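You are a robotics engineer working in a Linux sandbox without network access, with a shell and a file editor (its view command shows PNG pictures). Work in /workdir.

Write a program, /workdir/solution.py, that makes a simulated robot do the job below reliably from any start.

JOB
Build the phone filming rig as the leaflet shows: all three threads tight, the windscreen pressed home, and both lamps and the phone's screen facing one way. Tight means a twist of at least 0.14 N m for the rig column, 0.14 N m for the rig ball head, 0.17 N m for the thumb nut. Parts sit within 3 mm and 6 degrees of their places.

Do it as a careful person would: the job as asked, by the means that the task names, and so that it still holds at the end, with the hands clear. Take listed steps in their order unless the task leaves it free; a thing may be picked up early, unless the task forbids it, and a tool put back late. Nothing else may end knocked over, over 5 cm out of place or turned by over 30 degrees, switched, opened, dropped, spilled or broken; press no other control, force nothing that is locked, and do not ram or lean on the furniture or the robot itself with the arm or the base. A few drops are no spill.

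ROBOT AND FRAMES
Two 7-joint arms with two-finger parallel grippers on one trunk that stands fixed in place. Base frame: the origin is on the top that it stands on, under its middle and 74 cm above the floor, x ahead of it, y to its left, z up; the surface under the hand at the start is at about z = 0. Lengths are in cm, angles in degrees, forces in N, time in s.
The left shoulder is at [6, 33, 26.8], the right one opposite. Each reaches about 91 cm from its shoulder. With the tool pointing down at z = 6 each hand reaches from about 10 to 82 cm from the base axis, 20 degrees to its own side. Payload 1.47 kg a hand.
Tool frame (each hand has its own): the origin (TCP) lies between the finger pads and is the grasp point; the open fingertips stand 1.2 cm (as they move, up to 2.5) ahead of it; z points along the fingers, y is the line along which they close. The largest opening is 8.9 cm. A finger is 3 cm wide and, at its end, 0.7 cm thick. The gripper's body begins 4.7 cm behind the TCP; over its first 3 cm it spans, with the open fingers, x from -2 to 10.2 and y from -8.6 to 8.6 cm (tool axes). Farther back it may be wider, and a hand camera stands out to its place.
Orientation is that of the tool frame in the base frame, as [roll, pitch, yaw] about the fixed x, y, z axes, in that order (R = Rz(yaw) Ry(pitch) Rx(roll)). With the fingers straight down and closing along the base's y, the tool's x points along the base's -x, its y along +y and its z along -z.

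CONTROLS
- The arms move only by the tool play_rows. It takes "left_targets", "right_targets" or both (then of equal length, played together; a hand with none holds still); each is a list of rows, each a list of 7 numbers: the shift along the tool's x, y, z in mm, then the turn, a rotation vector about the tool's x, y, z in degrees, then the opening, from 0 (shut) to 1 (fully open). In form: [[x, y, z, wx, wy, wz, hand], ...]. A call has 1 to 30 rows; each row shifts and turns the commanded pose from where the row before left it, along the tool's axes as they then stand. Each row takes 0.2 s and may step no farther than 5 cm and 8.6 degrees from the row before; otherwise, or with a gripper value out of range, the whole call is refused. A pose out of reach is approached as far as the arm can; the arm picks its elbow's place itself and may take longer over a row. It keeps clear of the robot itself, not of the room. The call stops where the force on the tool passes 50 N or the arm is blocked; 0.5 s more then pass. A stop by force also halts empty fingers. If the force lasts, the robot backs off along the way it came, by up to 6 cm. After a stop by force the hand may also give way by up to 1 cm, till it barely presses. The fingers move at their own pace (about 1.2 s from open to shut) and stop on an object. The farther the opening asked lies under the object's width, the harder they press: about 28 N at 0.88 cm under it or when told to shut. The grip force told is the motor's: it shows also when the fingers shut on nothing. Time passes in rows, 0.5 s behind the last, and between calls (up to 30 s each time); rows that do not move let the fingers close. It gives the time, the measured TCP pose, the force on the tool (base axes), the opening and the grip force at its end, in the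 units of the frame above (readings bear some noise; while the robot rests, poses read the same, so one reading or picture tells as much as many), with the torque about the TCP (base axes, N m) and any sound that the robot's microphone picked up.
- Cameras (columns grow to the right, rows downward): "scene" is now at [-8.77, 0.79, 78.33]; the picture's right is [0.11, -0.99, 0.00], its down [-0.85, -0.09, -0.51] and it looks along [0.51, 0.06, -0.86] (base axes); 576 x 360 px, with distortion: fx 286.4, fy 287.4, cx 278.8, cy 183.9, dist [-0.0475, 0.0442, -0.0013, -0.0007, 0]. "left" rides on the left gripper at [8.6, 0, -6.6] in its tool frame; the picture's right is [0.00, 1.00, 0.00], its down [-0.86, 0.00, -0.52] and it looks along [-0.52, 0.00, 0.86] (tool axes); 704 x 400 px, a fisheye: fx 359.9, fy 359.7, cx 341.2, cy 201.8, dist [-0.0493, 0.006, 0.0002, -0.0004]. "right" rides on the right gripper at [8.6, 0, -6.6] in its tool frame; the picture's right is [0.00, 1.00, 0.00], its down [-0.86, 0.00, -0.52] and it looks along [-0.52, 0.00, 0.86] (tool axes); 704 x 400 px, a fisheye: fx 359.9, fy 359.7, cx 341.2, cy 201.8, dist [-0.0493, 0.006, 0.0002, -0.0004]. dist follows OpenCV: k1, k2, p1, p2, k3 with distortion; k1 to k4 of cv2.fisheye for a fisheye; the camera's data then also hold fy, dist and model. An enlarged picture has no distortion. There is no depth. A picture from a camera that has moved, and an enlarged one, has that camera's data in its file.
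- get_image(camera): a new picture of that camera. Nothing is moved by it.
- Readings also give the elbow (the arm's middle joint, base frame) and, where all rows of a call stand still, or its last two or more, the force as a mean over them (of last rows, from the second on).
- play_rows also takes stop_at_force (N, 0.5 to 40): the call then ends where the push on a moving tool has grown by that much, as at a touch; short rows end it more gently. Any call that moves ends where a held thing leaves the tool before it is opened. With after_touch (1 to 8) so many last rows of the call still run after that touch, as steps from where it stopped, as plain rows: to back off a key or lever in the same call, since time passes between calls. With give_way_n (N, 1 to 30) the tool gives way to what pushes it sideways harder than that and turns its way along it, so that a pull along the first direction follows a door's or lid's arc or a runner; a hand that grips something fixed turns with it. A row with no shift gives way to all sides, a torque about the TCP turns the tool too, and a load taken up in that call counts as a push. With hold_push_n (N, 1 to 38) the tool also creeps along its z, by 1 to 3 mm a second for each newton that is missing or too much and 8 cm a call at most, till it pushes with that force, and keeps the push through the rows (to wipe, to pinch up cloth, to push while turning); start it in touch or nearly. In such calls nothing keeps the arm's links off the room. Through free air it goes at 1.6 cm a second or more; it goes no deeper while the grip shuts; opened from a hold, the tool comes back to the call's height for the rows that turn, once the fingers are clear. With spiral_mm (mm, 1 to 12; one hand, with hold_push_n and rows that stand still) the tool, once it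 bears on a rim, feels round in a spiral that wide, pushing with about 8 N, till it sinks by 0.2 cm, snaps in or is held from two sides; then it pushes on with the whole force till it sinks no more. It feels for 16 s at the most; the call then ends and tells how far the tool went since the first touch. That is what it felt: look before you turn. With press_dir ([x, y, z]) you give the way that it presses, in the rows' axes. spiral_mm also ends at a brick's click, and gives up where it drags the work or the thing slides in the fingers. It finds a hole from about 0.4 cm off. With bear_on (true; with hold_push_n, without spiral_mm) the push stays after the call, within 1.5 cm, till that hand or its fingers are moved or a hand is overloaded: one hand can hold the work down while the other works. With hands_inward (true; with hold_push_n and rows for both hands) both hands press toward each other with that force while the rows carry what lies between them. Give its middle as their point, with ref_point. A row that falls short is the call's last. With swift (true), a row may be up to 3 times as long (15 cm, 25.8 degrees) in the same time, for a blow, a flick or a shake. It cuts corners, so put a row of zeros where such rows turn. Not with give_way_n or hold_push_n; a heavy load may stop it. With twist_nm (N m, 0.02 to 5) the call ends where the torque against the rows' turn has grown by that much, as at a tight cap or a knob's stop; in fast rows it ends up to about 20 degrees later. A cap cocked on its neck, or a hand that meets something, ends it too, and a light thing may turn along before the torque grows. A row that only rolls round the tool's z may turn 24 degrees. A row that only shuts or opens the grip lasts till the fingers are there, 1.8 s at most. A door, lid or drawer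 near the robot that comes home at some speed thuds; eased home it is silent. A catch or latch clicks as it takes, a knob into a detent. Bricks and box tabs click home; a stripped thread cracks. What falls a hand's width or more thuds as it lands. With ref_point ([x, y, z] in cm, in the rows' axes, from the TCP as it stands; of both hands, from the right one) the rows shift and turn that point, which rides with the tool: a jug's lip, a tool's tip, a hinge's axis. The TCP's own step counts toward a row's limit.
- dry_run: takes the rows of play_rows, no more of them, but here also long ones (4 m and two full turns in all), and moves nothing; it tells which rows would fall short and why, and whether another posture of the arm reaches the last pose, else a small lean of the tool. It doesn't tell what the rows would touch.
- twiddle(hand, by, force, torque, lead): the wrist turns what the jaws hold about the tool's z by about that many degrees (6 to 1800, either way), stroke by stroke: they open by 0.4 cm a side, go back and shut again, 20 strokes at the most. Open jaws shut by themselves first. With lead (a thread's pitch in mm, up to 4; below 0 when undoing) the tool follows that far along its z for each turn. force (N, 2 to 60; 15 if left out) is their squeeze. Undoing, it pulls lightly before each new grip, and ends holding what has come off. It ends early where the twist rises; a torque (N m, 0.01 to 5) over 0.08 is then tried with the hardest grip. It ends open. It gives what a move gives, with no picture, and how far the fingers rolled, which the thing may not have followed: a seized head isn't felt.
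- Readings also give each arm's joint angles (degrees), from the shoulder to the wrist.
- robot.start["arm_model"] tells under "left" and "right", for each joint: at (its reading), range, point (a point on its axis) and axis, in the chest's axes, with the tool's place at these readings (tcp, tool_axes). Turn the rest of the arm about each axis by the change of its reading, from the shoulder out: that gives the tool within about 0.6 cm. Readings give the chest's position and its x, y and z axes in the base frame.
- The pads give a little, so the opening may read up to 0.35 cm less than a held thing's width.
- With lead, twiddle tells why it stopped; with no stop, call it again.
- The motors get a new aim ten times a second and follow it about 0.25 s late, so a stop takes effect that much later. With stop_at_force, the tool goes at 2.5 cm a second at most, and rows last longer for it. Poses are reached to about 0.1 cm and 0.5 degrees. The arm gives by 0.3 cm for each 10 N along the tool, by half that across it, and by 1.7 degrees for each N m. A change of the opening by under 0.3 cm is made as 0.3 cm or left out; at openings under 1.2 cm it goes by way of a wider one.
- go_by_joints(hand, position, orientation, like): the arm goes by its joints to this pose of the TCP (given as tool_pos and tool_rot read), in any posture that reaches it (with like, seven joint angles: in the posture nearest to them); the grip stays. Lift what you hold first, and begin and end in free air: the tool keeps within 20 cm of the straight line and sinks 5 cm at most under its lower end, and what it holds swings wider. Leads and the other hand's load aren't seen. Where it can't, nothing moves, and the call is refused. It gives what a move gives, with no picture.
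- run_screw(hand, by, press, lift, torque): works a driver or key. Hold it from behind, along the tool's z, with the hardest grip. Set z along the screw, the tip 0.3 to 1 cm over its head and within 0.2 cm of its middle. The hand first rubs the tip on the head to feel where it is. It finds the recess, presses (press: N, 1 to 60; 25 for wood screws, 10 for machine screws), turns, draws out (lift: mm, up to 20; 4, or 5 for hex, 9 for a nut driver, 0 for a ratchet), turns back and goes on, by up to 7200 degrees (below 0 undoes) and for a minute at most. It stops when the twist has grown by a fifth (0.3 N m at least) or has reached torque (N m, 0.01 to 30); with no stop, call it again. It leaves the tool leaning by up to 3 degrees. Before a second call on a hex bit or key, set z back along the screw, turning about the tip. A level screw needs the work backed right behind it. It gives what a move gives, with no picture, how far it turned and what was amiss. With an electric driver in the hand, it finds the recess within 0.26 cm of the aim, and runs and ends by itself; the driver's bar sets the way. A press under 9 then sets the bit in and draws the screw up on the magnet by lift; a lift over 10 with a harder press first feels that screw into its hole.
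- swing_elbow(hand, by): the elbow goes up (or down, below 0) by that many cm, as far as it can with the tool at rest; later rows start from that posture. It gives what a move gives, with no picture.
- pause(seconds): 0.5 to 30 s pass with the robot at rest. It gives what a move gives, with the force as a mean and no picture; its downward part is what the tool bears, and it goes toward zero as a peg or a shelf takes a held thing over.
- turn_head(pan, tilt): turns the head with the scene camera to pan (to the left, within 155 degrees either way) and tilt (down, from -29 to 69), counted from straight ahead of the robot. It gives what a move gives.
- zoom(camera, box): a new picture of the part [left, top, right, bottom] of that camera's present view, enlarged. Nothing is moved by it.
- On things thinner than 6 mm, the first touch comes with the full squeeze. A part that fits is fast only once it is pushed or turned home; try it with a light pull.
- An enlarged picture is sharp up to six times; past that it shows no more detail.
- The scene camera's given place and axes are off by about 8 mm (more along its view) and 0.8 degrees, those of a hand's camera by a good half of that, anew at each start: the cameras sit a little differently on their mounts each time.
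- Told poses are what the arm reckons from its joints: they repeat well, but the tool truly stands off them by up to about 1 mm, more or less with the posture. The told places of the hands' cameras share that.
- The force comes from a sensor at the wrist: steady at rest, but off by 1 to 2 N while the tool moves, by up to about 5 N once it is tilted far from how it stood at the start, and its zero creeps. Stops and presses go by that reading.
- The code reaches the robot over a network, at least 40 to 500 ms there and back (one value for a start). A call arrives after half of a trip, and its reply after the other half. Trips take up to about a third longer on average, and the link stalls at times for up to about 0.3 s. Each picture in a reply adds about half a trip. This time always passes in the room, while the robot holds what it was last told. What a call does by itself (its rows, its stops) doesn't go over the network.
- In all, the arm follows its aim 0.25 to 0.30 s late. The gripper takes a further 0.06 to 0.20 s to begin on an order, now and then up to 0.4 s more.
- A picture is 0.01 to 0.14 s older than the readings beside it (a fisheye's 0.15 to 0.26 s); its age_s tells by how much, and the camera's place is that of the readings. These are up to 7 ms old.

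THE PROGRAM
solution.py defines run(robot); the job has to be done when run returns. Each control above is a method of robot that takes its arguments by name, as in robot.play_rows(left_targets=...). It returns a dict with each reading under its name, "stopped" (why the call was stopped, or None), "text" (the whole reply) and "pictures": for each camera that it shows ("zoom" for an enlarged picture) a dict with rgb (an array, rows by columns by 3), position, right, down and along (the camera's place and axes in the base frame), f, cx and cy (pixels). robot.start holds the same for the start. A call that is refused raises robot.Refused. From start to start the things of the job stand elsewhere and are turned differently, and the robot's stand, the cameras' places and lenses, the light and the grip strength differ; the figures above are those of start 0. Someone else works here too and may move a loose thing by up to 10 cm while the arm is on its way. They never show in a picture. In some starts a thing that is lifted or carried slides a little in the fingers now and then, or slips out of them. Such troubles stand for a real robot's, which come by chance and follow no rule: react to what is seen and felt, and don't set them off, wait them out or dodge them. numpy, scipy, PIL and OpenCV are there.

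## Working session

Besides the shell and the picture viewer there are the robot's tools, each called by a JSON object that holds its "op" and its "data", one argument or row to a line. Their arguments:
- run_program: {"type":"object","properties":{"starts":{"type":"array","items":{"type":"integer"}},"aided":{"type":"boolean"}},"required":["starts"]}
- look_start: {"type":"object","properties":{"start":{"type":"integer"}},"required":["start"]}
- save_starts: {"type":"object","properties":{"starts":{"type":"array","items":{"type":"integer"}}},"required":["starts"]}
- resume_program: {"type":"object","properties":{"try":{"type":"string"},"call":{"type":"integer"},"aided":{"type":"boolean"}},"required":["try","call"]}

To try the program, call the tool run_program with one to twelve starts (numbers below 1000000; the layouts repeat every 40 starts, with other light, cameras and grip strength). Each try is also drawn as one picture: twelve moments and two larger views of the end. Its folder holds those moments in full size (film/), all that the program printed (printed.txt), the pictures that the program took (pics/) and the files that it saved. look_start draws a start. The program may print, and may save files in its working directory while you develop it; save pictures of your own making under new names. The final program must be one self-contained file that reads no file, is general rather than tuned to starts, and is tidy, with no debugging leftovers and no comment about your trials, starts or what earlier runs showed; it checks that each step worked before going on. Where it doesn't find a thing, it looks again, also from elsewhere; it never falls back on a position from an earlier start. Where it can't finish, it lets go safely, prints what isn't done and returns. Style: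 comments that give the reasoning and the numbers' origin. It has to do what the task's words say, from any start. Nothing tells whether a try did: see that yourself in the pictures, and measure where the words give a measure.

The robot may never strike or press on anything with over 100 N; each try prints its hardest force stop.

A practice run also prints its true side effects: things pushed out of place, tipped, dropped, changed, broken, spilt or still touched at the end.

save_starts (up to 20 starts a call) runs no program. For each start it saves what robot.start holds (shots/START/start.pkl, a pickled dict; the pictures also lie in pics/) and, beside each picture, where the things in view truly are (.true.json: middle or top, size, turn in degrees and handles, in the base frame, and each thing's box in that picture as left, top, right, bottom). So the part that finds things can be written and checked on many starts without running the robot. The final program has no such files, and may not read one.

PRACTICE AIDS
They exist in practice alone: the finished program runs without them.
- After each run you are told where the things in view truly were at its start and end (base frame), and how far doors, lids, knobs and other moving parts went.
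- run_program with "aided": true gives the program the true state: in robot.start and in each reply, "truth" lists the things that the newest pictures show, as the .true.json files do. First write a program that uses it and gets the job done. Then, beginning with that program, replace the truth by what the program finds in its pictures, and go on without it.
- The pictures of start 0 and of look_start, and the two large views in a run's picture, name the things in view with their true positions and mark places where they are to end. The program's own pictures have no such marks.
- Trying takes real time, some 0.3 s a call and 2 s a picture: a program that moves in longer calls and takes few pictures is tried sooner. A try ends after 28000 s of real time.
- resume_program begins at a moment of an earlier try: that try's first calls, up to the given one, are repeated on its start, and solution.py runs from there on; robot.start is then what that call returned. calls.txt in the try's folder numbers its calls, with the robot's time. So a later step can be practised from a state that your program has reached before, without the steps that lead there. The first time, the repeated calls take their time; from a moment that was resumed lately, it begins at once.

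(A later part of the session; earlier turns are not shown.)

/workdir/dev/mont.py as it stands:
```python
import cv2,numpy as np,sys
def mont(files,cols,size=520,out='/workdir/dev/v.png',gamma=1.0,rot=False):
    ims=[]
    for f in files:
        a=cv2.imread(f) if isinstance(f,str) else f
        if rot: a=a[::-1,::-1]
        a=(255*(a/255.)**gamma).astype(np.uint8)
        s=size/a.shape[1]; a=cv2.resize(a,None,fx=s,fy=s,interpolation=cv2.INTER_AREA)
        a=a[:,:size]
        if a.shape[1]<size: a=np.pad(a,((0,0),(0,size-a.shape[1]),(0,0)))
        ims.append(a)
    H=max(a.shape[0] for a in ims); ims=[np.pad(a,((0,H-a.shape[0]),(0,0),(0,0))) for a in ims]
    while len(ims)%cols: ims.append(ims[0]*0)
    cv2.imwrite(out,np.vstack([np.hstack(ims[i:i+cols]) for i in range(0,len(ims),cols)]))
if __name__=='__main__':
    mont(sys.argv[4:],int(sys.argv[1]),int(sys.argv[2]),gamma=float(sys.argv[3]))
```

```bash
cd /workdir && sed -n 1,235p src/65_mount.py; ls runs/043_start4035/pics | grep png | awk -F_ '$1>=200' | tr '\n' ' '; awk '$1+0>=205 && $1+0<=360' runs/043_start4035/calls.txt | tr '\n' ';'
```

```text
# ---------------------------------------------------------------- fitting parts to the rig

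GIVE = np.array([0.015, 0.015, 0.04])  # cm for each newton: the arm's give, and along the tool the pads' too
# Where to try next when a part bears on a rim.  The chamfers catch it from about 1 mm off.
PECKS = [shift(), *[shift(*turn("z", first + a)[:2, 0] * r)
                    for r, first in ((0.13, 90), (0.26, 45)) for a in (0, 180, 90, 270)]]
# Pitch in mm, and the twist in N m that the job asks for.
THREADS = {"column": (1.5, 0.14), "ball head": (1.5, 0.14), "nut": (1.25, 0.17)}
EXTRA_TWIST = 0.06  # the wrist's reading is good to about 0.02 N m


def height_over(hand, goal):
    return (hand.T @ hand.hold)[2, 3] - goal[2, 3]


def touch_down(hand, goal, entry):
    """Lowers the held part, giving way to the side; gives the height over the goal at which it came to bear."""
    free = hand.rest()

    def sink(to, step):
        drop = height_over(hand, goal) - to
        return drop <= 0 or hand.slide(shift(z=-drop) @ hand.T, step, stop_at_force=3)

    for _ in range(6):
        # The arm stops a quarter of a second late, so it creeps wherever a touch is likely.
        if sink(entry + 0.3, 0.2) and sink(entry - 0.5, 0.04) and sink(0.4, 0.12) and sink(-0.6, 0.04):
            break
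        note("stop", height_over(hand, goal), hand.force - free)
        if height_over(hand, goal) < 0.45:
            break
        hand.go(shift(z=-0.12) @ hand.T)
        push = hand.rest() - free
        note("bears", height_over(hand, goal), push, hand.reading("wrist_torque"))
        if np.hypot(*push[:2]) > 0.7:
            hand.go(shift(*(push[:2] * GIVE[:2] + unit(push[:2]) * 0.02), 0.05) @ hand.T)
        elif push[2] > 2:
            break
    return height_over(hand, goal)


def pass_back_wall(hand, goal):
    """The cradle's back wall stands 8 mm higher than its sides.

    So the phone comes down in front of it, leans on it, and is guided by it into the slot.
    """
    for y, z in ((-0.25, 5.2), (-0.25, 4.4), (0.2, 4.4), (0.2, 3.4), (0, 3.4)):
        if not hand.slide(goal @ shift(0, y, z) @ inv(hand.hold), 0.07, stop_at_force=3):
            return


def lower_in(job, hand, goal, entry, deep_enough=None):
    """Sinks the held part into its seat.  Where it bears too high, it is lifted and tried a little to the side.

    Heights are known to about 0.3 cm, and a part that is most of the way down a long slot slides home by itself.
    """
    deep_enough = deep_enough or max(0.4, entry / 5)
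    for peck in PECKS:
        hand.slide(shift(z=entry + 0.5) @ goal @ peck @ inv(hand.hold), 0.5, stop_at_force=5)
        if hand.held.kind == "phone" and goal[2, 3] > 10:  # on the rig, and not back in the rack
            pass_back_wall(hand, goal @ peck)
        height = touch_down(hand, goal, entry)
        note("down", hand.held.name, height)
        if -0.45 < height < deep_enough:
            return
        hand.go(shift(z=entry + 1 - height) @ hand.T, 0.5)
        check_hold(job, hand)
    raise Trouble(f"the {hand.held.name} doesn't go into its seat", goal[:3, 3])


def set_in(job, step, hand, goal):
    """For the bar, the feet on their pegs, the filters and the phone: all rest in place by their weight."""
    part = hand.held
    if part.kind == "filter" and hand.grip.by_edges:
        lower_in(job, hand, goal, step.entry, LAST_SLIDE + 0.4)
        hand.go(shift(z=0.15) @ hand.T)
    else:
        lower_in(job, hand, goal, step.entry)
    open_hand(hand)
    part.T = goal
    draw_back(hand, part)


def press_on(job, step, hand, goal):
    """Slips the windscreen over the microphone and presses it home with the shut fingers, till it snaps."""
    part = hand.held
    job.snapped = False
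    lower_in(job, hand, goal, step.entry, step.entry - 1)
    hand.slide(goal @ inv(hand.hold), 0.1, stop_at_force=8)
    note("pushed", height_over(hand, goal), hand.force, job.snapped)
    open_hand(hand)
    draw_back(hand, part)
    hand.set_width(0)
    tip = goal @ shift(z=part.shape.all_corners[:, 2].max() + fingertip(0))
    home = pose(tip[:3, 3], hand.T[:3, :3])
    hand.go(shift(z=part.T[2, 3] - goal[2, 3] + 0.8) @ home, 0.5)
    if hand.slide(shift(z=-0.7) @ home, 0.1, stop_at_force=3):
        raise Trouble("the windscreen isn't on the microphone", goal[:3, 3])
    for force in (10, 17, 24, 31, 38):  # such a fit takes up to 35 N
        hand.play(np.zeros((12, 6)), hold_push_n=force)
        note("pressed", force, hand.T[2, 3] - home[2, 3], hand.force, job.snapped)
        if job.snapped:
            break
    hand.go(shift(z=4) @ home, 0.5)
    part.T = goal
    hand.set_width(hand.grip.open)


# -- threads

def wind_back(hand, to):
    """Rolls the tool till the wrist's last joint stands `to` degrees clockwise of its middle."""
    by = to - hand.arm.roll_sense * math.degrees(hand.q[6])
    n = int(abs(by) / 20) + 1
    hand.play([[0, 0, 0, 0, 0, by / n]] * n)


def turn_held(hand, degrees, **options):
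    """Turns the held part clockwise about its own axis."""
    n = math.ceil(degrees / 7)
    axis = upright(hand.T @ hand.hold)
    row = pose_twist(inv(hand.T) @ axis @ turn("z", -degrees / n) @ inv(axis) @ hand.T) * ROW_UNITS
    hand.play([row] * n, **options)


def start_thread(job, hand, goal, entry):
    """Gives the held part most of a turn under a light push, and tries with a pull whether it has caught."""
    for peck in PECKS[:5]:
        wind_back(hand, -170)
        spin = turn("z", heading((inv(goal) @ hand.T @ hand.hold)[:3, 0]))
        tool = goal @ peck @ spin @ inv(hand.hold)
        hand.go(shift(z=entry + 0.4) @ tool, 0.5)
        free = hand.rest()
        if hand.slide(shift(z=entry - 0.7) @ tool, 0.04, stop_at_force=3):
            break
        note("touch", height_over(hand, goal), hand.force - free)
        for _ in range(4):
            turn_held(hand, 80, hold_push_n=4)
            note("turn", height_over(hand, goal), hand.force - free, hand.reading("wrist_torque"), np.degrees(hand.q[6]))
        for _ in range(4):  # till the tool bears nothing, so that the part's axis is the thread's
            push = hand.rest() - free
            note("ease", push)
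            if np.linalg.norm(push) < 1:
                break
            hand.go(shift(*push * GIVE) @ hand.T)
        hand.go(shift(z=0.3) @ hand.T, 0.1)
        pull = (free - hand.rest())[2]
        note("pull", pull)
        if pull > 2:
            hand.go(shift(z=-0.3) @ hand.T, 0.1)
            return
        hand.go(shift(z=1) @ hand.T, 0.5)
        check_hold(job, hand)
    raise Trouble(f"the {hand.held.name}'s thread doesn't catch", goal[:3, 3])


def tighten(hand, twist):
    """Turns in small steps with the hardest grip till the wrist feels this twist; gives the most that it felt.

    The jaws slip over the nut's lobes, so they may have to turn by a whole lobe, 45 degrees, to bite.
    """
    def felt():
        hand.rest()
        return hand.reading("wrist_torque")[2]

    hand.set_width(hand.grip.width + 1)
    wind_back(hand, min(hand.arm.roll_sense * math.degrees(hand.q[6]) - 20, 90))
    zero, twists = (felt() + felt()) / 2, []
    hand.set_width(0)
    for _ in range(20):
        hand.play([[0, 0, 0, 0, 0, 3]])
        twists.append(felt() - zero)
        if min(twists[-2:]) > twist - 0.02 and twists[-1] >= twist:
            break
    note("twists", np.array(twists), hand.width, hand.reading("grip_force"), hand.force)
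    return max(twists)


def screw_on(job, step, hand, goal):
    part = hand.held
    pitch, asked = THREADS[part.name]
    start_thread(job, hand, goal, step.entry)
    part.on, axis = job.parts[step.on], hand.T @ hand.hold
    open_hand(hand)
    hand.go(shift(*axis[:3, 3]) @ shift(z=hand.grip.T[2, 3]) @ turn("z", heading(hand.T[:3, 0])) @ DOWN, 0.3)
    wind_back(hand, -90)
    part.T = goal
    for _ in range(4):  # four to five turns bring it home, and a call makes about three
        reply = hand.command("twiddle", hand=hand.side, by=1800, force=15, lead=pitch, torque=asked + 0.04)
        hand.opening = hand.width / FULL_WIDTH
        note("twiddle", reply["text"].split("\n")[-3:], hand.T[2, 3] - goal[2, 3] - hand.grip.T[2, 3])
        if reply["stopped"]:
            break
    twist = 0
    for _ in range(3):
        if twist < asked + EXTRA_TWIST / 2:
            twist = tighten(hand, asked + EXTRA_TWIST)
    open_hand(hand)
    draw_back(hand, part)
    if twist < asked:
        raise Trouble(f"the {part.name} doesn't get tight")
    print(f"The {part.name} is tight at {twist:.2f} N m.")


def find_bar_again(job, hand):
    """The bar turns along clockwise as the nut gets tight."""
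    bar = job.parts["bar"]
    views, before = [hand.look(corners(job.parts["nut"]), 6)], bar.T
    for yaw in range(-8, -180, -14):
        bar.T = before @ turn("z", yaw)
        with contextlib.suppress(Trouble):
            locate(job, [bar], views, (0.1, 0.1, 0.1, 6), 0.7)
            return
    bar.T = before
202_zoom.png 206_zoom.png 242_zoom.png 247_zoom.png 252_zoom.png 258_zoom.png 263_zoom.png 272_zoom.png 281_zoom.png 285_zoom.png 291_zoom.png 296_zoom.png 300_zoom.png 304_zoom.png 327_zoom.png 340_zoom.png 343_zoom.png 346_zoom.png 354_zoom.png 358_zoom.png 364_zoom.png 379_zoom.png 382_zoom.png 385_zoom.png 389_zoom.png 393_zoom.png 399_zoom.png 409_zoom.png 412_zoom.png 415_zoom.png 420_zoom.png 423_zoom.png 429_zoom.png 439_zoom.png 442_zoom.png 445_zoom.png 453_zoom.png 457_zoom.png 463_zoom.png 477_zoom.png 480_zoom.png 483_zoom.png 490_zoom.png 494_zoom.png 500_zoom.png 514_zoom.png 517_zoom.png 520_zoom.png 524_zoom.png 527_zoom.png 534_zoom.png 544_zoom.png 547_zoom.png 550_zoom.png 205 437.3 s play_rows;206 439.1 s go_by_joints;207 440.6 s go_by_joints;208 441.9 s pause;209 442.2 s zoom;210 445.6 s go_by_joints;211 447.0 s go_by_joints;212 448.3 s pause;213 448.6 s zoom;214 449.9 s play_rows;215 450.3 s dry_run;216 452.8 s play_rows;217 454.9 s play_rows;218 456.2 s pause;219 456.6 s zoom;220 459.2 s play_rows;221 460.7 s go_by_joints;222 464.7 s go_by_joints;223 466.0 s pause;224 466.3 s zoom;225 466.8 s dry_run;226 469.4 s play_rows;227 473.2 s play_rows;228 474.5 s pause;229 475.9 s play_rows;230 478.2 s play_rows;231 479.5 s pause;232 479.8 s zoom;233 482.4 s go_by_joints;234 485.4 s go_by_joints;235 488.5 s go_by_joints;236 490.2 s play_rows;237 493.3 s go_by_joints;238 495.5 s go_by_joints;239 496.8 s pause;240 497.1 s zoom;241 501.4 s go_by_joints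;242 502.7 s go_by_joints;243 504.1 s pause;244 504.4 s zoom;245 505.6 s play_rows;246 505.9 s dry_run;247 508.7 s play_rows;248 510.9 s play_rows;249 512.2 s pause;250 512.5 s zoom;251 515.2 s play_rows;252 517.0 s go_by_joints;253 518.2 s go_by_joints;254 519.5 s pause;255 519.9 s zoom;256 522.5 s go_by_joints;257 523.8 s pause;258 524.1 s zoom;259 526.5 s go_by_joints;260 528.6 s go_by_joints;261 530.0 s pause;262 530.3 s zoom;263 533.5 s play_rows;264 535.4 s play_rows;265 536.7 s pause;266 540.3 s play_rows;267 541.5 s pause;268 544.8 s play_rows;269 548.1 s play_rows;270 551.3 s play_rows;271 554.5 s play_rows;272 555.8 s pause;273 556.9 s play_rows;274 558.2 s pause;275 560.1 s play_rows;276 561.4 s pause;277 563.3 s play_rows;278 564.6 s pause;279 566.5 s play_rows;280 568.3 s play_rows;281 569.6 s pause;282 571.1 s play_rows;283 572.4 s pause;284 572.7 s zoom;285 577.0 s play_rows;286 578.1 s play_rows;287 579.4 s pause;288 585.8 s play_rows;289 587.3 s play_rows;290 588.6 s pause;291 590.6 s play_rows;292 593.0 s play_rows;293 594.7 s play_rows;294 599.1 s go_by_joints;295 600.4 s pause;296 600.7 s zoom;297 602.8 s go_by_joints;298 604.1 s pause;299 604.5 s zoom;300 606.4 s go_by_joints;301 607.7 s pause;302 608.0 s zoom;303 612.1 s go_by_joints;304 614.9 s go_by_joints;305 616.8 s play_rows;306 619.9 s go_by_joints;307 622.9 s go_by_joints;308 624.2 s pause;309 624.6 s zoom;310 629.0 s go_by_joints;311 630.3 s go_by_joints;312 631.7 s pause;313 632.0 s zoom;314 633.3 s play_rows;315 633.6 s dry_run;316 636.2 s play_rows;317 638.5 s play_rows;318 639.8 s pause;319 640.0 s zoom;320 641.9 s play_rows;321 643.2 s pause;322 644.6 s play_rows;323 645.9 s pause;324 647.4 s play_rows;325 649.9 s play_rows;326 651.8 s play_rows;327 653.0 s go_by_joints;328 655.2 s go_by_joints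;329 657.2 s go_by_joints;330 659.6 s go_by_joints;331 661.9 s go_by_joints;332 663.2 s pause;333 663.6 s zoom;334 665.7 s go_by_joints;335 667.0 s pause;336 667.3 s zoom;337 670.0 s go_by_joints;338 671.5 s pause;339 671.8 s zoom;340 675.6 s play_rows;341 678.7 s go_by_joints;342 680.0 s pause;343 680.3 s zoom;344 683.7 s go_by_joints;345 685.0 s pause;346 685.3 s zoom;347 686.6 s play_rows;348 686.9 s dry_run;349 689.6 s play_rows;350 691.2 s play_rows;351 692.5 s pause;352 692.9 s zoom;353 694.6 s play_rows;354 696.0 s pause;355 697.3 s play_rows;356 698.6 s pause;357 701.0 s play_rows;358 703.7 s play_rows;359 705.3 s play_rows;360 707.5 s go_by_joints;
```

View /workdir/runs/043_start4035/film.png

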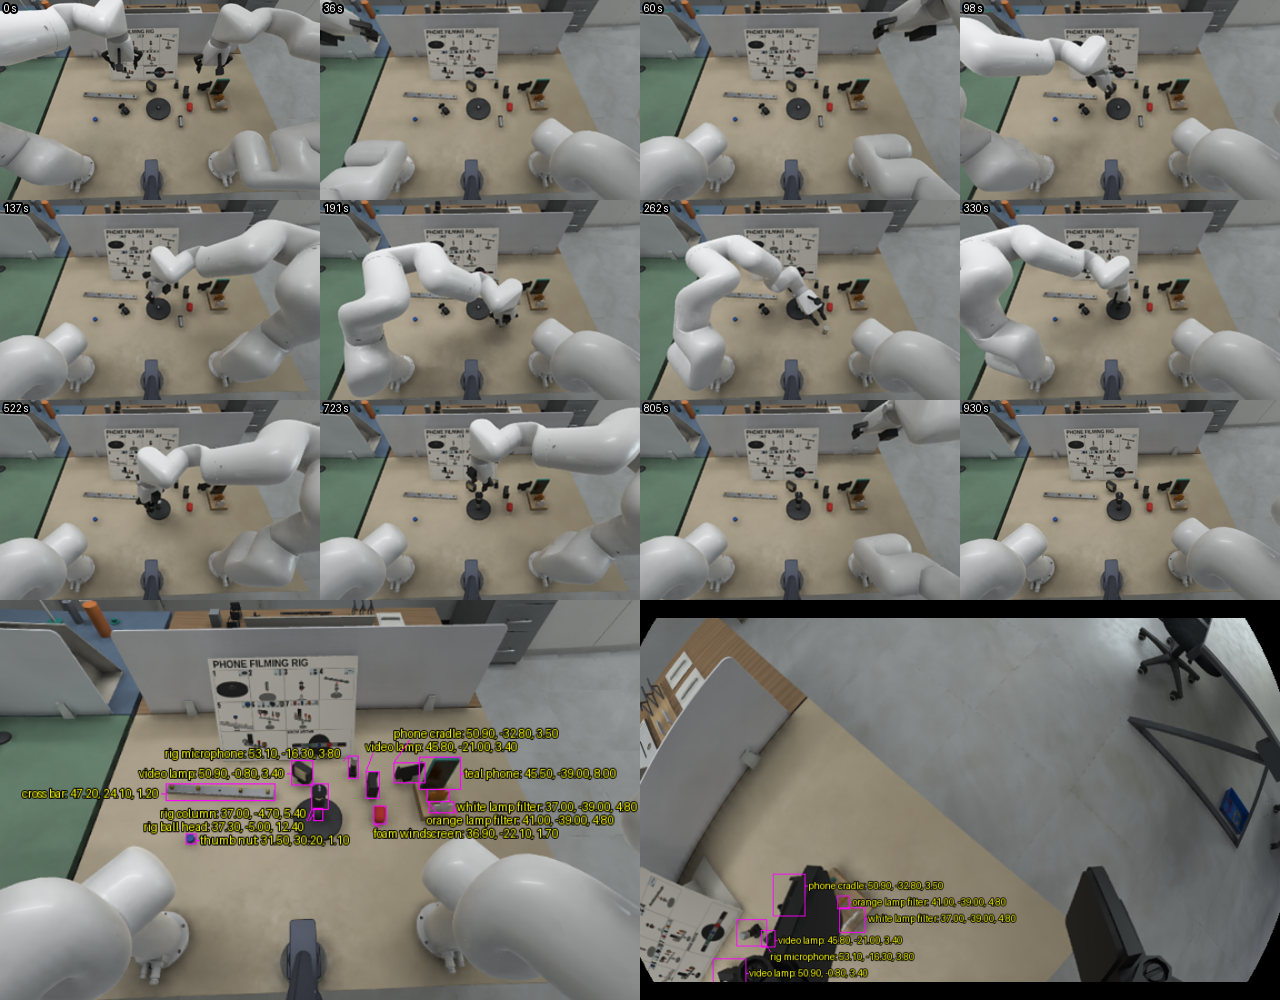

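```bash
cd /workdir && python dev/mont.py 4 400 0.55 $(for n in 281 285 291 296 300 304 327 340 343 346 354 358 364 389 393 399; do echo runs/043_start4035/pics/${n}_zoom.png; done); sed -n 138,200p src/60_handle.py; sed -n 208,300p src/60_handle.py; grep -n '"ball head"' src/50_plan.py src/15_parts.py
```

```text
    face_on = part.name in RACK and part.T[2, 3] > job.parts["bar"].T[2, 3] and look_from_head(job, hand)
    if face_on:
        fit = Fit([view, face_on], body, others, pads, [0.4, 0.15, 0.7, 0.7, 4, 1.0])
        note("hold2", part.name, fit, fit.newest, [e.sure.sum() for e in fit.edges], hand.width)
        if min(fit.quality, fit.newest) > 0.7:
            part.T, hand.hold = fit.T, inv(hand.T) @ fit.T
            return
    tips = (0.5, 0.5) if part.kind == "filter" and not hand.grip.by_edges else (1.5, 8)  # it hangs plumb under its tab
    rolls = 5 * abs(hand.hold[:3, 2]) * (part.kind == "microphone")  # its round neck can roll between the pads
    fit = Fit([view], body, others, pads, [0.2, 0.15, 0.25, *rolls + (0.7, tips[0], 1)])
    if fit.quality < 0.85:
        loose = Fit([view], body, others, pads, [0.5, 0.1, 0.6, *rolls + (0.7, tips[1], 1)])
        fit = loose if loose.quality > fit.quality + 0.05 else fit
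    note("hold", part.name, fit, hand.depth_error, hand.width)
    if fit.quality < 0.5:  # nothing is learnt, and the sense of touch has to do
        return
    sight = unit(part.middle() - view.eye)
    if hand.depth_error is None:
        hand.depth_error = (apply(fit.T, part.shape.middle) - part.middle()) @ sight
    part.T = shift(*(-hand.depth_error * sight)) @ fit.T
    hand.hold = inv(hand.T) @ part.T


def open_hand(hand):
    hand.held = None
    hand.set_width(hand.grip.open)


def draw_back(hand, part):
    hand.go(hand.T @ shift(z=-retreat(part, hand.grip) - 1), 1.0)


def check_rest(job, hand, part):
    """Checks that a part that has been let go is at its pose, to 3 mm and 4 degrees."""
    def is_off(fit):
        return (fit.quality < 0.55 or np.linalg.norm(apply(fit.T, part.shape.middle) - part.middle()) > 0.3
                or apart(fit.T, part.T)[1] > 4)

    views = [hand.look(corners(part), 2)]
    if is_off(measure(job, [part], views, (0.2, 0.2, 1, 2))):
        views += look_from_the_side(hand, part, hand.T)
        fit = measure(job, [part], views, (0.4, 0.4, 4, 4))
        if is_off(fit):
            part.T, part.lost = fit.T, fit.quality < 0.55
            raise Trouble(f"the {part.name} doesn't sit as it should", part.middle())


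def put_down(job, hand, goal, posture):
    """Sets the held part on the table, or back where it was."""
    part = hand.held
    hand.travel(shift(z=5) @ goal @ inv(hand.hold), posture)
    check_hold(job, hand)
    tool = goal @ inv(hand.hold)
    if hand.approach(shift(z=0.6) @ tool, 0.5, 5):
        hand.slide(shift(z=-0.5) @ tool, 0.05, stop_at_force=2.5)
    elif goal is not hand.origin:
        raise Trouble("something is in the way on the table", goal[:3, 3])
    note("put down", (hand.T - tool)[:3, 3], hand.force)
    open_hand(hand)
    part.T = goal
    if goal is not hand.origin:
        part.T, part.askew = shift(z=-corners(part)[:, 2].min()) @ goal, False
    draw_back(hand, part)

def set_aside(job, hand):
    """Lowers the held part, just as it hangs, on any free spot that the hand can reach.  It may topple there."""
    part = hand.held
    lowered = shift(*-part.middle()[:2], 4 - corners(part)[:, 2].min()) @ hand.T
    poses = [spot @ turn("z", a) @ lowered for spot in free_spots(job, part) for a in range(0, 360, 60)]
    hand.go_to_first(poses + [hand.T])
    hand.slide(shift(z=-corners(part)[:, 2].min() - 1) @ hand.T, 0.15, stop_at_force=4)
    open_hand(hand)
    draw_back(hand, part)
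    part.mistaken.append(part.T)


def drag(job, move):
    """Presses on a part with the shut fingers and draws it along.  Rubber holds better than the table does."""
    part, hand = move.part, move.hand
    hand.claim_room()
    hand.set_width(0)
    tool = shift(z=0.7) @ part.T @ move.grip.T
    hand.travel(tool @ shift(z=-3), move.q[0])
    if hand.approach(tool, 0.5, 5) and not hand.slide(shift(z=-1.4) @ tool, 0.04, stop_at_force=3):
        before = hand.T
        hand.go(shift(z=-0.1) @ hand.T)  # some 4 N more, by the arm's give
        note("drag", hand.rest(), (hand.T - tool)[2, 3] + 0.7)
        hand.slide(shift(*(move.goal - part.T)[:2, 3]) @ hand.T, 0.5, stop_at_force=12)
        note("dragged", hand.rest(), (hand.T - before)[:3, 3])
        part.T = shift(*(hand.T - before)[:2, 3]) @ part.T
        hand.go(shift(z=0.8) @ hand.T)
    hand.go(hand.T @ shift(z=-4), 1.0)
    part.mistaken.append(part.T)
    look_again(job, part.middle())


def line_up(job, step, move):
    """Brings the held part over its seat, both being measured with the same camera; gives its goal."""
    hand, receiver = move.hand, job.parts[step.on]
    # The screwed stand is one piece, and its wide foot tells best where its axis is.
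    receivers = receiver.stack() if receiver.kind in ROUND + ("base",) else [receiver]
    spin, above, views = inv(upright(place_of(job, step))) @ move.goal, shift(z=step.entry + 0.8), []
    spin = turn("z", heading(spin[:3, 0]))
    for side in (1, -1):  # the held part hides what is right under it
        tool = above @ place_of(job, step) @ spin @ inv(hand.hold)
        if hand.go_to_first([tool @ shift(-4, side * y, -z) for y in (7, 4) for z in (2, 5, 8, 11)]):
            views.append(hand.look(corners(*receivers), 1.5))
            views[-1].gripper = joined([views[-1].gripper, move.part])
    if not views:
        raise NoWay(f"the {receiver.name} can't be looked at")
    sigma = {"bar": (0.25, 0.15, 0.2, 2.5), "lamp": (0.25, 0.15, 0.4, 2), "cradle": (0.25, 0.15, 0.4, 2),
             "microphone": (0.25, 0.15, 0.4, 2)}.get(receiver.kind, (0.3, 0.15, 0.02, 0.01))
    locate(job, receivers, views, sigma, 0.5)
    goal = place_of(job, step) @ spin
    hand.travel(shift(z=1.6) @ above @ goal @ inv(hand.hold), move.q[1])  # it may have slid down by 2 cm
    check_hold(job, hand)
    return goal
src/50_plan.py:10:    Step("ball head", "column", shift(z=6.0), 0.76),
src/50_plan.py:11:    Step("bar", "ball head", shift(z=6.15), 1.75),
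src/50_plan.py:12:    Step("nut", "ball head", shift(z=7.35), 0.59),
src/15_parts.py:28:    "ball head": Shape(*BALL_HEAD, unseen=lathe((1.4, 2.95), (2.8, 2.95))),
```

View /workdir/dev/v.png

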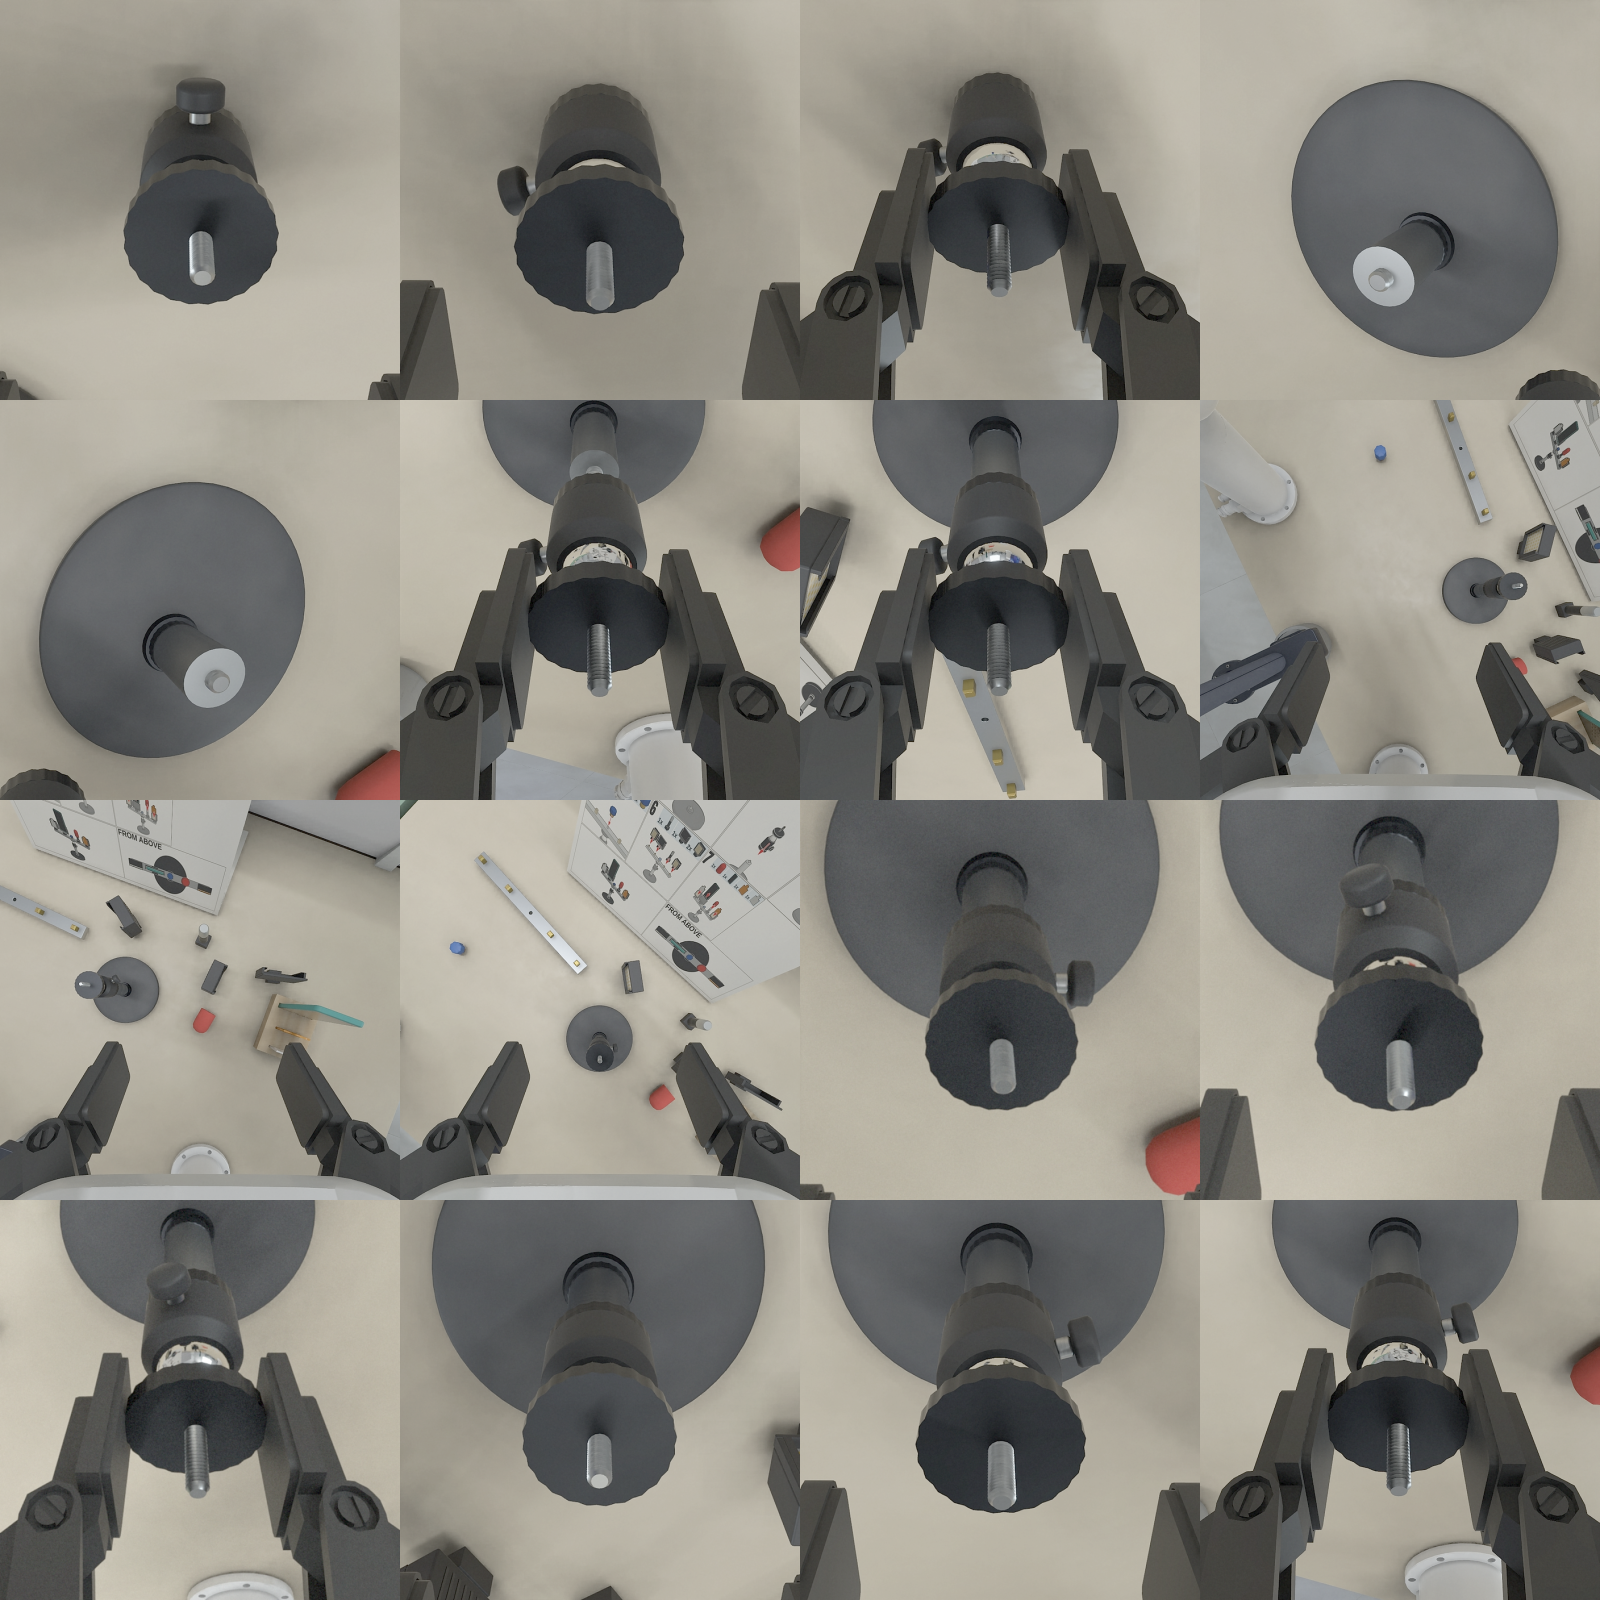

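```bash
cd /workdir && grep -h "\] pull" runs/03[0-9]*/log.txt | awk '{print $NF}' | sort -n | tr '\n' ' '; echo; for f in runs/03[2-9]*/log.txt; do awk -v f=$f '/\] ease/{n++; l=l" | "$0} /\] pull/{ if(n>=3) print f, l, $0; n=0; l=""}' $f; done | sed 's/\[[0-9]* [0-9]*\] //g' | head -40; cat dev/devlib.py; cat dev/build.sh
```

```text
4.40 4.60 5.10 5.20 5.20 5.20 5.30 5.30 5.30 5.40 5.40 5.50 5.50 5.60 5.60 5.70 5.80 5.80 5.80 5.80 5.80 5.90 5.90 5.90 5.90 5.90 6.00 6.00 6.00 6.00 6.00 6.10 6.10 6.10 6.10 6.30 6.40 6.40 6.50 6.60 6.60 6.70 6.70 6.80 6.80 6.80 6.80 6.80 6.80 6.80 6.90 6.90 6.90 6.90 7.00 7.00 7.00 7.00 7.10 7.10 7.20 7.20 7.20 7.30 7.50 7.50 7.50 7.60 7.60 7.70 7.70 7.80 7.80 7.90 7.90 7.90 8.10 8.10 8.40 8.40 8.40 8.80 8.90 9.00 9.00 9.20 11.10 
runs/032_start283/log.txt  | ease [-0.6 4.4 3.7] | ease [0.1 3.3 1.8] | ease [ 0.3 0.9 -1.6] | ease [-0.1 0.7 1.1] pull 8.40
runs/032_start283/log.txt  | ease [0.8 2.4 4.4] | ease [0.2 1.5 2.6] | ease [ 2.7 -0.3 0.2] | ease [ 2.7 -0.9 -0.3] pull 5.80
runs/032_start294/log.txt  | ease [2.1 1.2 3.4] | ease [0.3 0.3 1.4] | ease [0.4 0.4 1.1] | ease [0.4 0.4 1. ] pull 5.50
runs/032_start294/log.txt  | ease [-1.1 0.7 4.2] | ease [1.7 1.8 0.1] | ease [0.6 0.5 0.1] pull 6.00
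runs/032_start298/log.txt  | ease [0.9 5.7 3.3] | ease [0.2 3.4 1.4] | ease [0.3 1. 0.8] | ease [ 0.8 0.3 -2.1] pull 6.90
runs/032_start298/log.txt  | ease [-3.9 -0.6 4. ] | ease [-0.7 -0.1 1. ] | ease [-0.1 -0.1 -2.2] | ease [-0.4 -0.9 3.5] pull 5.20
runs/032_start298/log.txt  | ease [-2.7 -2.5 2.7] | ease [-2.4 -1.8 0.3] | ease [-2.4 -1.7 0.5] | ease [-0.9 -2.3 -1.2] pull 8.80
runs/032_start299/log.txt  | ease [-1.8 -2.2 5.5] | ease [ 0. 0.4 -2.2] | ease [-0.4 -0.2 0.6] pull 5.40
runs/032_start299/log.txt  | ease [-0.1 -1.5 3.4] | ease [-0.3 -0.3 1.1] | ease [-0.4 -0.2 1. ] | ease [-0.3 -0.3 0.9] pull 7.90
runs/032_start299/log.txt  | ease [-2.3 4.5 5.3] | ease [-0.5 1.5 0.3] | ease [ 0.1 0.6 -2.6] | ease [-0.1 0.4 0. ] pull 6.10
runs/032_start309/log.txt  | ease [-1.9 2.9 3.2] | ease [-0.2 -0.7 0.9] | ease [-0.1 -1.2 0.6] | ease [ 0.5 -1.9 -2.6] pull 4.40
runs/032_start309/log.txt  | ease [-0.9 -1.4 4.9] | ease [ 2.2 -1. 0.7] | ease [ 0.7 -0.6 -1.9] | ease [-0.7 0.4 3.5] pull 6.00
runs/032_start309/log.txt  | ease [-1.6 1.8 4. ] | ease [-0.6 0.8 2.8] | ease [0.3 0. 0.4] pull 6.10
runs/033_start328/log.txt  | ease [-2.5 1.6 6.1] | ease [ 2.1 -1.8 -1.9] | ease [ 0.2 -0.1 0.8] pull 6.50
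runs/033_start328/log.txt  | ease [-3.1 4.8 4.6] | ease [-2.7 1.3 -1.1] | ease [-2.6 1.2 -1.1] | ease [-0.7 0.3 -2.3] pull 5.20
runs/033_start333/log.txt  | ease [-2.6 2.6 4.2] | ease [ 0.5 -2.8 0.3] | ease [ 0.5 -0.8 -2. ] | ease [-0.3 0.2 1.2] pull 6.40
runs/033_start333/log.txt  | ease [1. 3.8 5. ] | ease [0.3 0.8 1.3] | ease [ 0.2 -0.1 -1.8] | ease [-0.3 0.1 0.7] pull 5.40
runs/033_start340/log.txt  | ease [-1.4 -2.8 2. ] | ease [-0.5 -0.7 0.6] | ease [-0.5 -0.7 0.7] | ease [-0.2 -0.3 -2.4] pull 7.00
runs/033_start340/log.txt  | ease [-1.5 3.4 4.8] | ease [-0.2 0. -1.7] | ease [-0.4 0. -1.9] | ease [-0.2 -0.1 0.9] pull 7.80
runs/033_start343/log.txt  | ease [ 0.7 -0.1 3.8] | ease [0.9 0.1 0.6] | ease [0.3 0.1 0.6] pull 7.50
runs/033_start343/log.txt  | ease [-1. -1. 5.2] | ease [ 0. -0.7 1.4] | ease [-2.7 0.2 -4. ] | ease [-1.5 -2.1 -3. ] pull 4.60
runs/033_start345/log.txt  | ease [0.7 4.9 3.1] | ease [2.3 2.1 0.1] | ease [2.3 2.1 0.2] | ease [ 1.3 2.1 -2. ] pull 9.00
runs/033_start346/log.txt  | ease [-1. -1.1 3.8] | ease [-0.2 0. 1. ] | ease [ 0.1 0.2 -2. ] | ease [-0.2 -0.3 0.8] pull 5.90
runs/033_start346/log.txt  | ease [-4.4 2.8 4.8] | ease [-0.4 -2.3 -0.1] | ease [-0.3 -0.7 0.1] pull 6.80
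runs/037_start345/log.txt  | ease [-2.3 1.1 2. ] | ease [-0.6 0.4 1.2] | ease [ 0.4 -0.3 -4.9] | ease [-0.7 1. 3.7] pull 7.90
runs/037_start345/log.txt  | ease [-1.3 1.2 3.4] | ease [-0.2 2.6 2.4] | ease [0.9 1. 0.5] | ease [-2.2 0.1 0.9] pull 6.70
runs/037_start347/log.txt  | ease [-0.6 0.9 3.3] | ease [ 0.1 0.3 -2.2] | ease [ 0. 0.5 -2.3] | ease [-0.5 0.8 3.3] pull 6.00
runs/037_start352/log.txt  | ease [1.5 1.4 4.2] | ease [0.6 0. 0.8] | ease [ 0.3 -0.2 0.8] pull 7.00
runs/037_start352/log.txt  | ease [-0.6 2. 5.8] | ease [ 0.2 0.1 -1.6] | ease [-0.2 0.3 0.9] pull 7.60
runs/037_start353/log.txt  | ease [ 3.1 -0.5 2.5] | ease [0.9 0.2 0.9] | ease [0.8 0.1 0.8] | ease [0.7 0.2 0.8] pull 6.60
runs/037_start353/log.txt  | ease [ 2.2 -2.1 3.5] | ease [ 2.8 -2.6 1.9] | ease [ 3.5 -3.3 0.4] | ease [ 1. -0.4 0.7] pull 8.10
runs/037_start354/log.txt  | ease [-0.8 -0.3 3.7] | ease [-0.5 -0.2 1.3] | ease [-0.5 -0.3 1. ] | ease [-0.2 0. -1.9] pull 7.60
runs/037_start354/log.txt  | ease [-2.4 3.7 3.7] | ease [-0.3 1.1 0.2] | ease [-0.3 1.1 0.2] | ease [-0.4 1.1 0.3] pull 6.80
runs/037_start355/log.txt  | ease [-0.1 1.2 3.4] | ease [-0.4 0.9 2.7] | ease [0.2 0. 0.3] pull 7.00
runs/037_start355/log.txt  | ease [-0.7 -1. 4. ] | ease [-0.2 -0.5 1.2] | ease [-0.1 -0.1 -1.8] | ease [-0.1 -0.3 1.3] pull 8.10
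runs/037_start355/log.txt  | ease [-1.7 -3.3 3.9] | ease [-0.6 -1.3 0.2] | ease [-0.5 -1.2 0.1] | ease [-0.6 -1.2 0.1] pull 6.90
runs/038_start356/log.txt  | ease [3.1 3.6 3.4] | ease [4.1 0.6 1. ] | ease [2.7 1.5 1.6] | ease [ 2.8 0.4 -0.4] pull 5.60
runs/038_start356/log.txt  | ease [3.6 1.3 5.5] | ease [ 4. -2.2 0.1] | ease [ 1. -0.5 0.8] | ease [ 0.8 -0.4 0.8] pull 5.20
runs/038_start357/log.txt  | ease [-1.5 -0.8 3.9] | ease [ 0.1 0.1 -2. ] | ease [-0.2 -0.2 0.9] pull 6.70
runs/038_start357/log.txt  | ease [-1.6 -1.5 5.5] | ease [ 1.6 0.2 -2.8] | ease [0.8 0. 0. ] pull 5.80

import pickle,base64,zlib,time
np.set_printoptions(suppress=True,linewidth=250)
DEV=dict(n=0,t=0,limit=3000,save=True,quiet=False)
LOG=[]
def note(*a):
    o=[]
    for x in a:
        if isinstance(x,Fit): o.append('q%.2f n%d '%(x.quality,x.count)+(str(np.concatenate([x.moved[:3],np.degrees(x.moved[3:])]).round(2)) if hasattr(x,'moved') else ''))
        elif isinstance(x,np.ndarray): o.append(str(x.round(2)))
        elif isinstance(x,float): o.append('%.2f'%x)
        else: o.append(str(x))
    line='[%d %.0f] '%(DEV['n'],DEV['t'])+' '.join(' '.join(o).split())
    if DEV['save']: open('log.txt','a').write(line+'\n')
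    elif not DEV['quiet']: print(line)
    LOG.append(line)
_print=print
def print(*a,**k):
    if DEV['save']: note('PRINT',*a)
    _print(*a,**k)
_call=Job.call
def dev_call(s,name,**kw):
    Q0=[np.degrees(h.q).round(1).tolist() for h in s.hands]
    try: r=_call(s,name,**kw)
    except s.robot.Refused as e:
        note('REFUSED',name,e,*([kw['hand'],np.degrees(s.hands[kw['hand']=='right'].q),np.array(kw['like']),np.array(kw['position'])] if name=='go_by_joints' else []))
        if name=='go_by_joints' and DEV['save']: open('legs.txt','a').write(repr((0,kw['hand'],[np.degrees(h.q).round(1).tolist() for h in s.hands],kw['like']))+'\n')
        raise
    if name=='go_by_joints' and DEV['save']: open('legs.txt','a').write(repr((1,kw['hand'],Q0,kw['like'],r[kw['hand']+'_joint angles']))+'\n')
    DEV['n']+=1
    if DEV['n']>DEV['limit']: raise SystemExit('dev call limit')
    DEV['t']=r.get('t',DEV['t'])
    if r.get('stopped') and 'changed by as much' not in r['stopped']: note('stopped:',r['stopped'])
    for l in r['text'].splitlines():
        if l.startswith('heard'): note(l)
    if DEV['save'] and 'zoom' in r.get('pictures',{}):
        pic=r['pictures']['zoom']; h=s.hands[kw['camera']=='right']
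        pickle.dump(dict(pic={k:v for k,v in pic.items() if k!='rgb'},jpg=cv2.imencode('.jpg',pic['rgb'][...,::-1],[1,96])[1],T=h.T,width=h.width,side=h.side,mount=h.mount,q=[g.q for g in s.hands],
            parts={n:p.T for n,p in s.parts.items() if not p.lost},held=h.held and h.held.name),open('p%04d.pkl'%DEV['n'],'wb'))
    return r
Job.call=dev_call
def checkpoint(job,name):
    if not DEV['save']: return
    d=dict(n=DEV['n'],start={k:v for k,v in job.robot.start.items() if k in('arm_model','chest position','chest axes')},lens={h.side:{k:(v if k!='rgb' else v.shape) for k,v in h.lens.items()} for h in job.hands},
        readings={k:v for k,v in job.readings.items() if k not in('pictures','truth','text','arm_model')},
        parts={n:(p.T,p.on and p.on.name,p.lost) for n,p in job.parts.items()},fixed=[b.T for b in job.fixed],job={k:getattr(job,k) for k in('table','floor','calibrated','bar_yaw','done')},
        hands=[{k:getattr(h,k) for k in('T','bias','mount','opening','table_colour')} for h in job.hands])
    pickle.dump(d,open('ck_%s.pkl'%name.replace(' ',''),'wb')); note('checkpoint',name)
def restore(robot,blob):
    d=pickle.loads(zlib.decompress(base64.b64decode(blob)))
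    class Rb:
        def __getattr__(s,k): return getattr(robot,k)
    rb=Rb(); rb.start={**d['readings'],**d['start'],'pictures':{s:{**l,'rgb':np.zeros(l['rgb'],np.uint8)} for s,l in d['lens'].items()}}
    job=Job(rb); DEV['n']=d['n']; job.__dict__.update(d['job'])
    for n,(T,on,lost) in d['parts'].items(): p=job.parts[n]; p.T,p.on,p.lost=T,on and job.parts[on],lost
    job.fixed=[Body(s,T) for s,T in zip((LEAFLET,EMPTY_RACK,PARTITION),d['fixed'])]
    for h,s in zip(job.hands,d['hands']):
        h.__dict__.update(s)
        if h.table_colour[0]>20: h.table_colour=colour_measures(h.table_colour)
    return job
View.rgb=property(lambda s:s.smooth)
#!/bin/bash
# usage: build.sh [extra files appended]
cd /workdir; cat src/*.py "$@" > solution.py; cat src/*.py > dev/S.py
```

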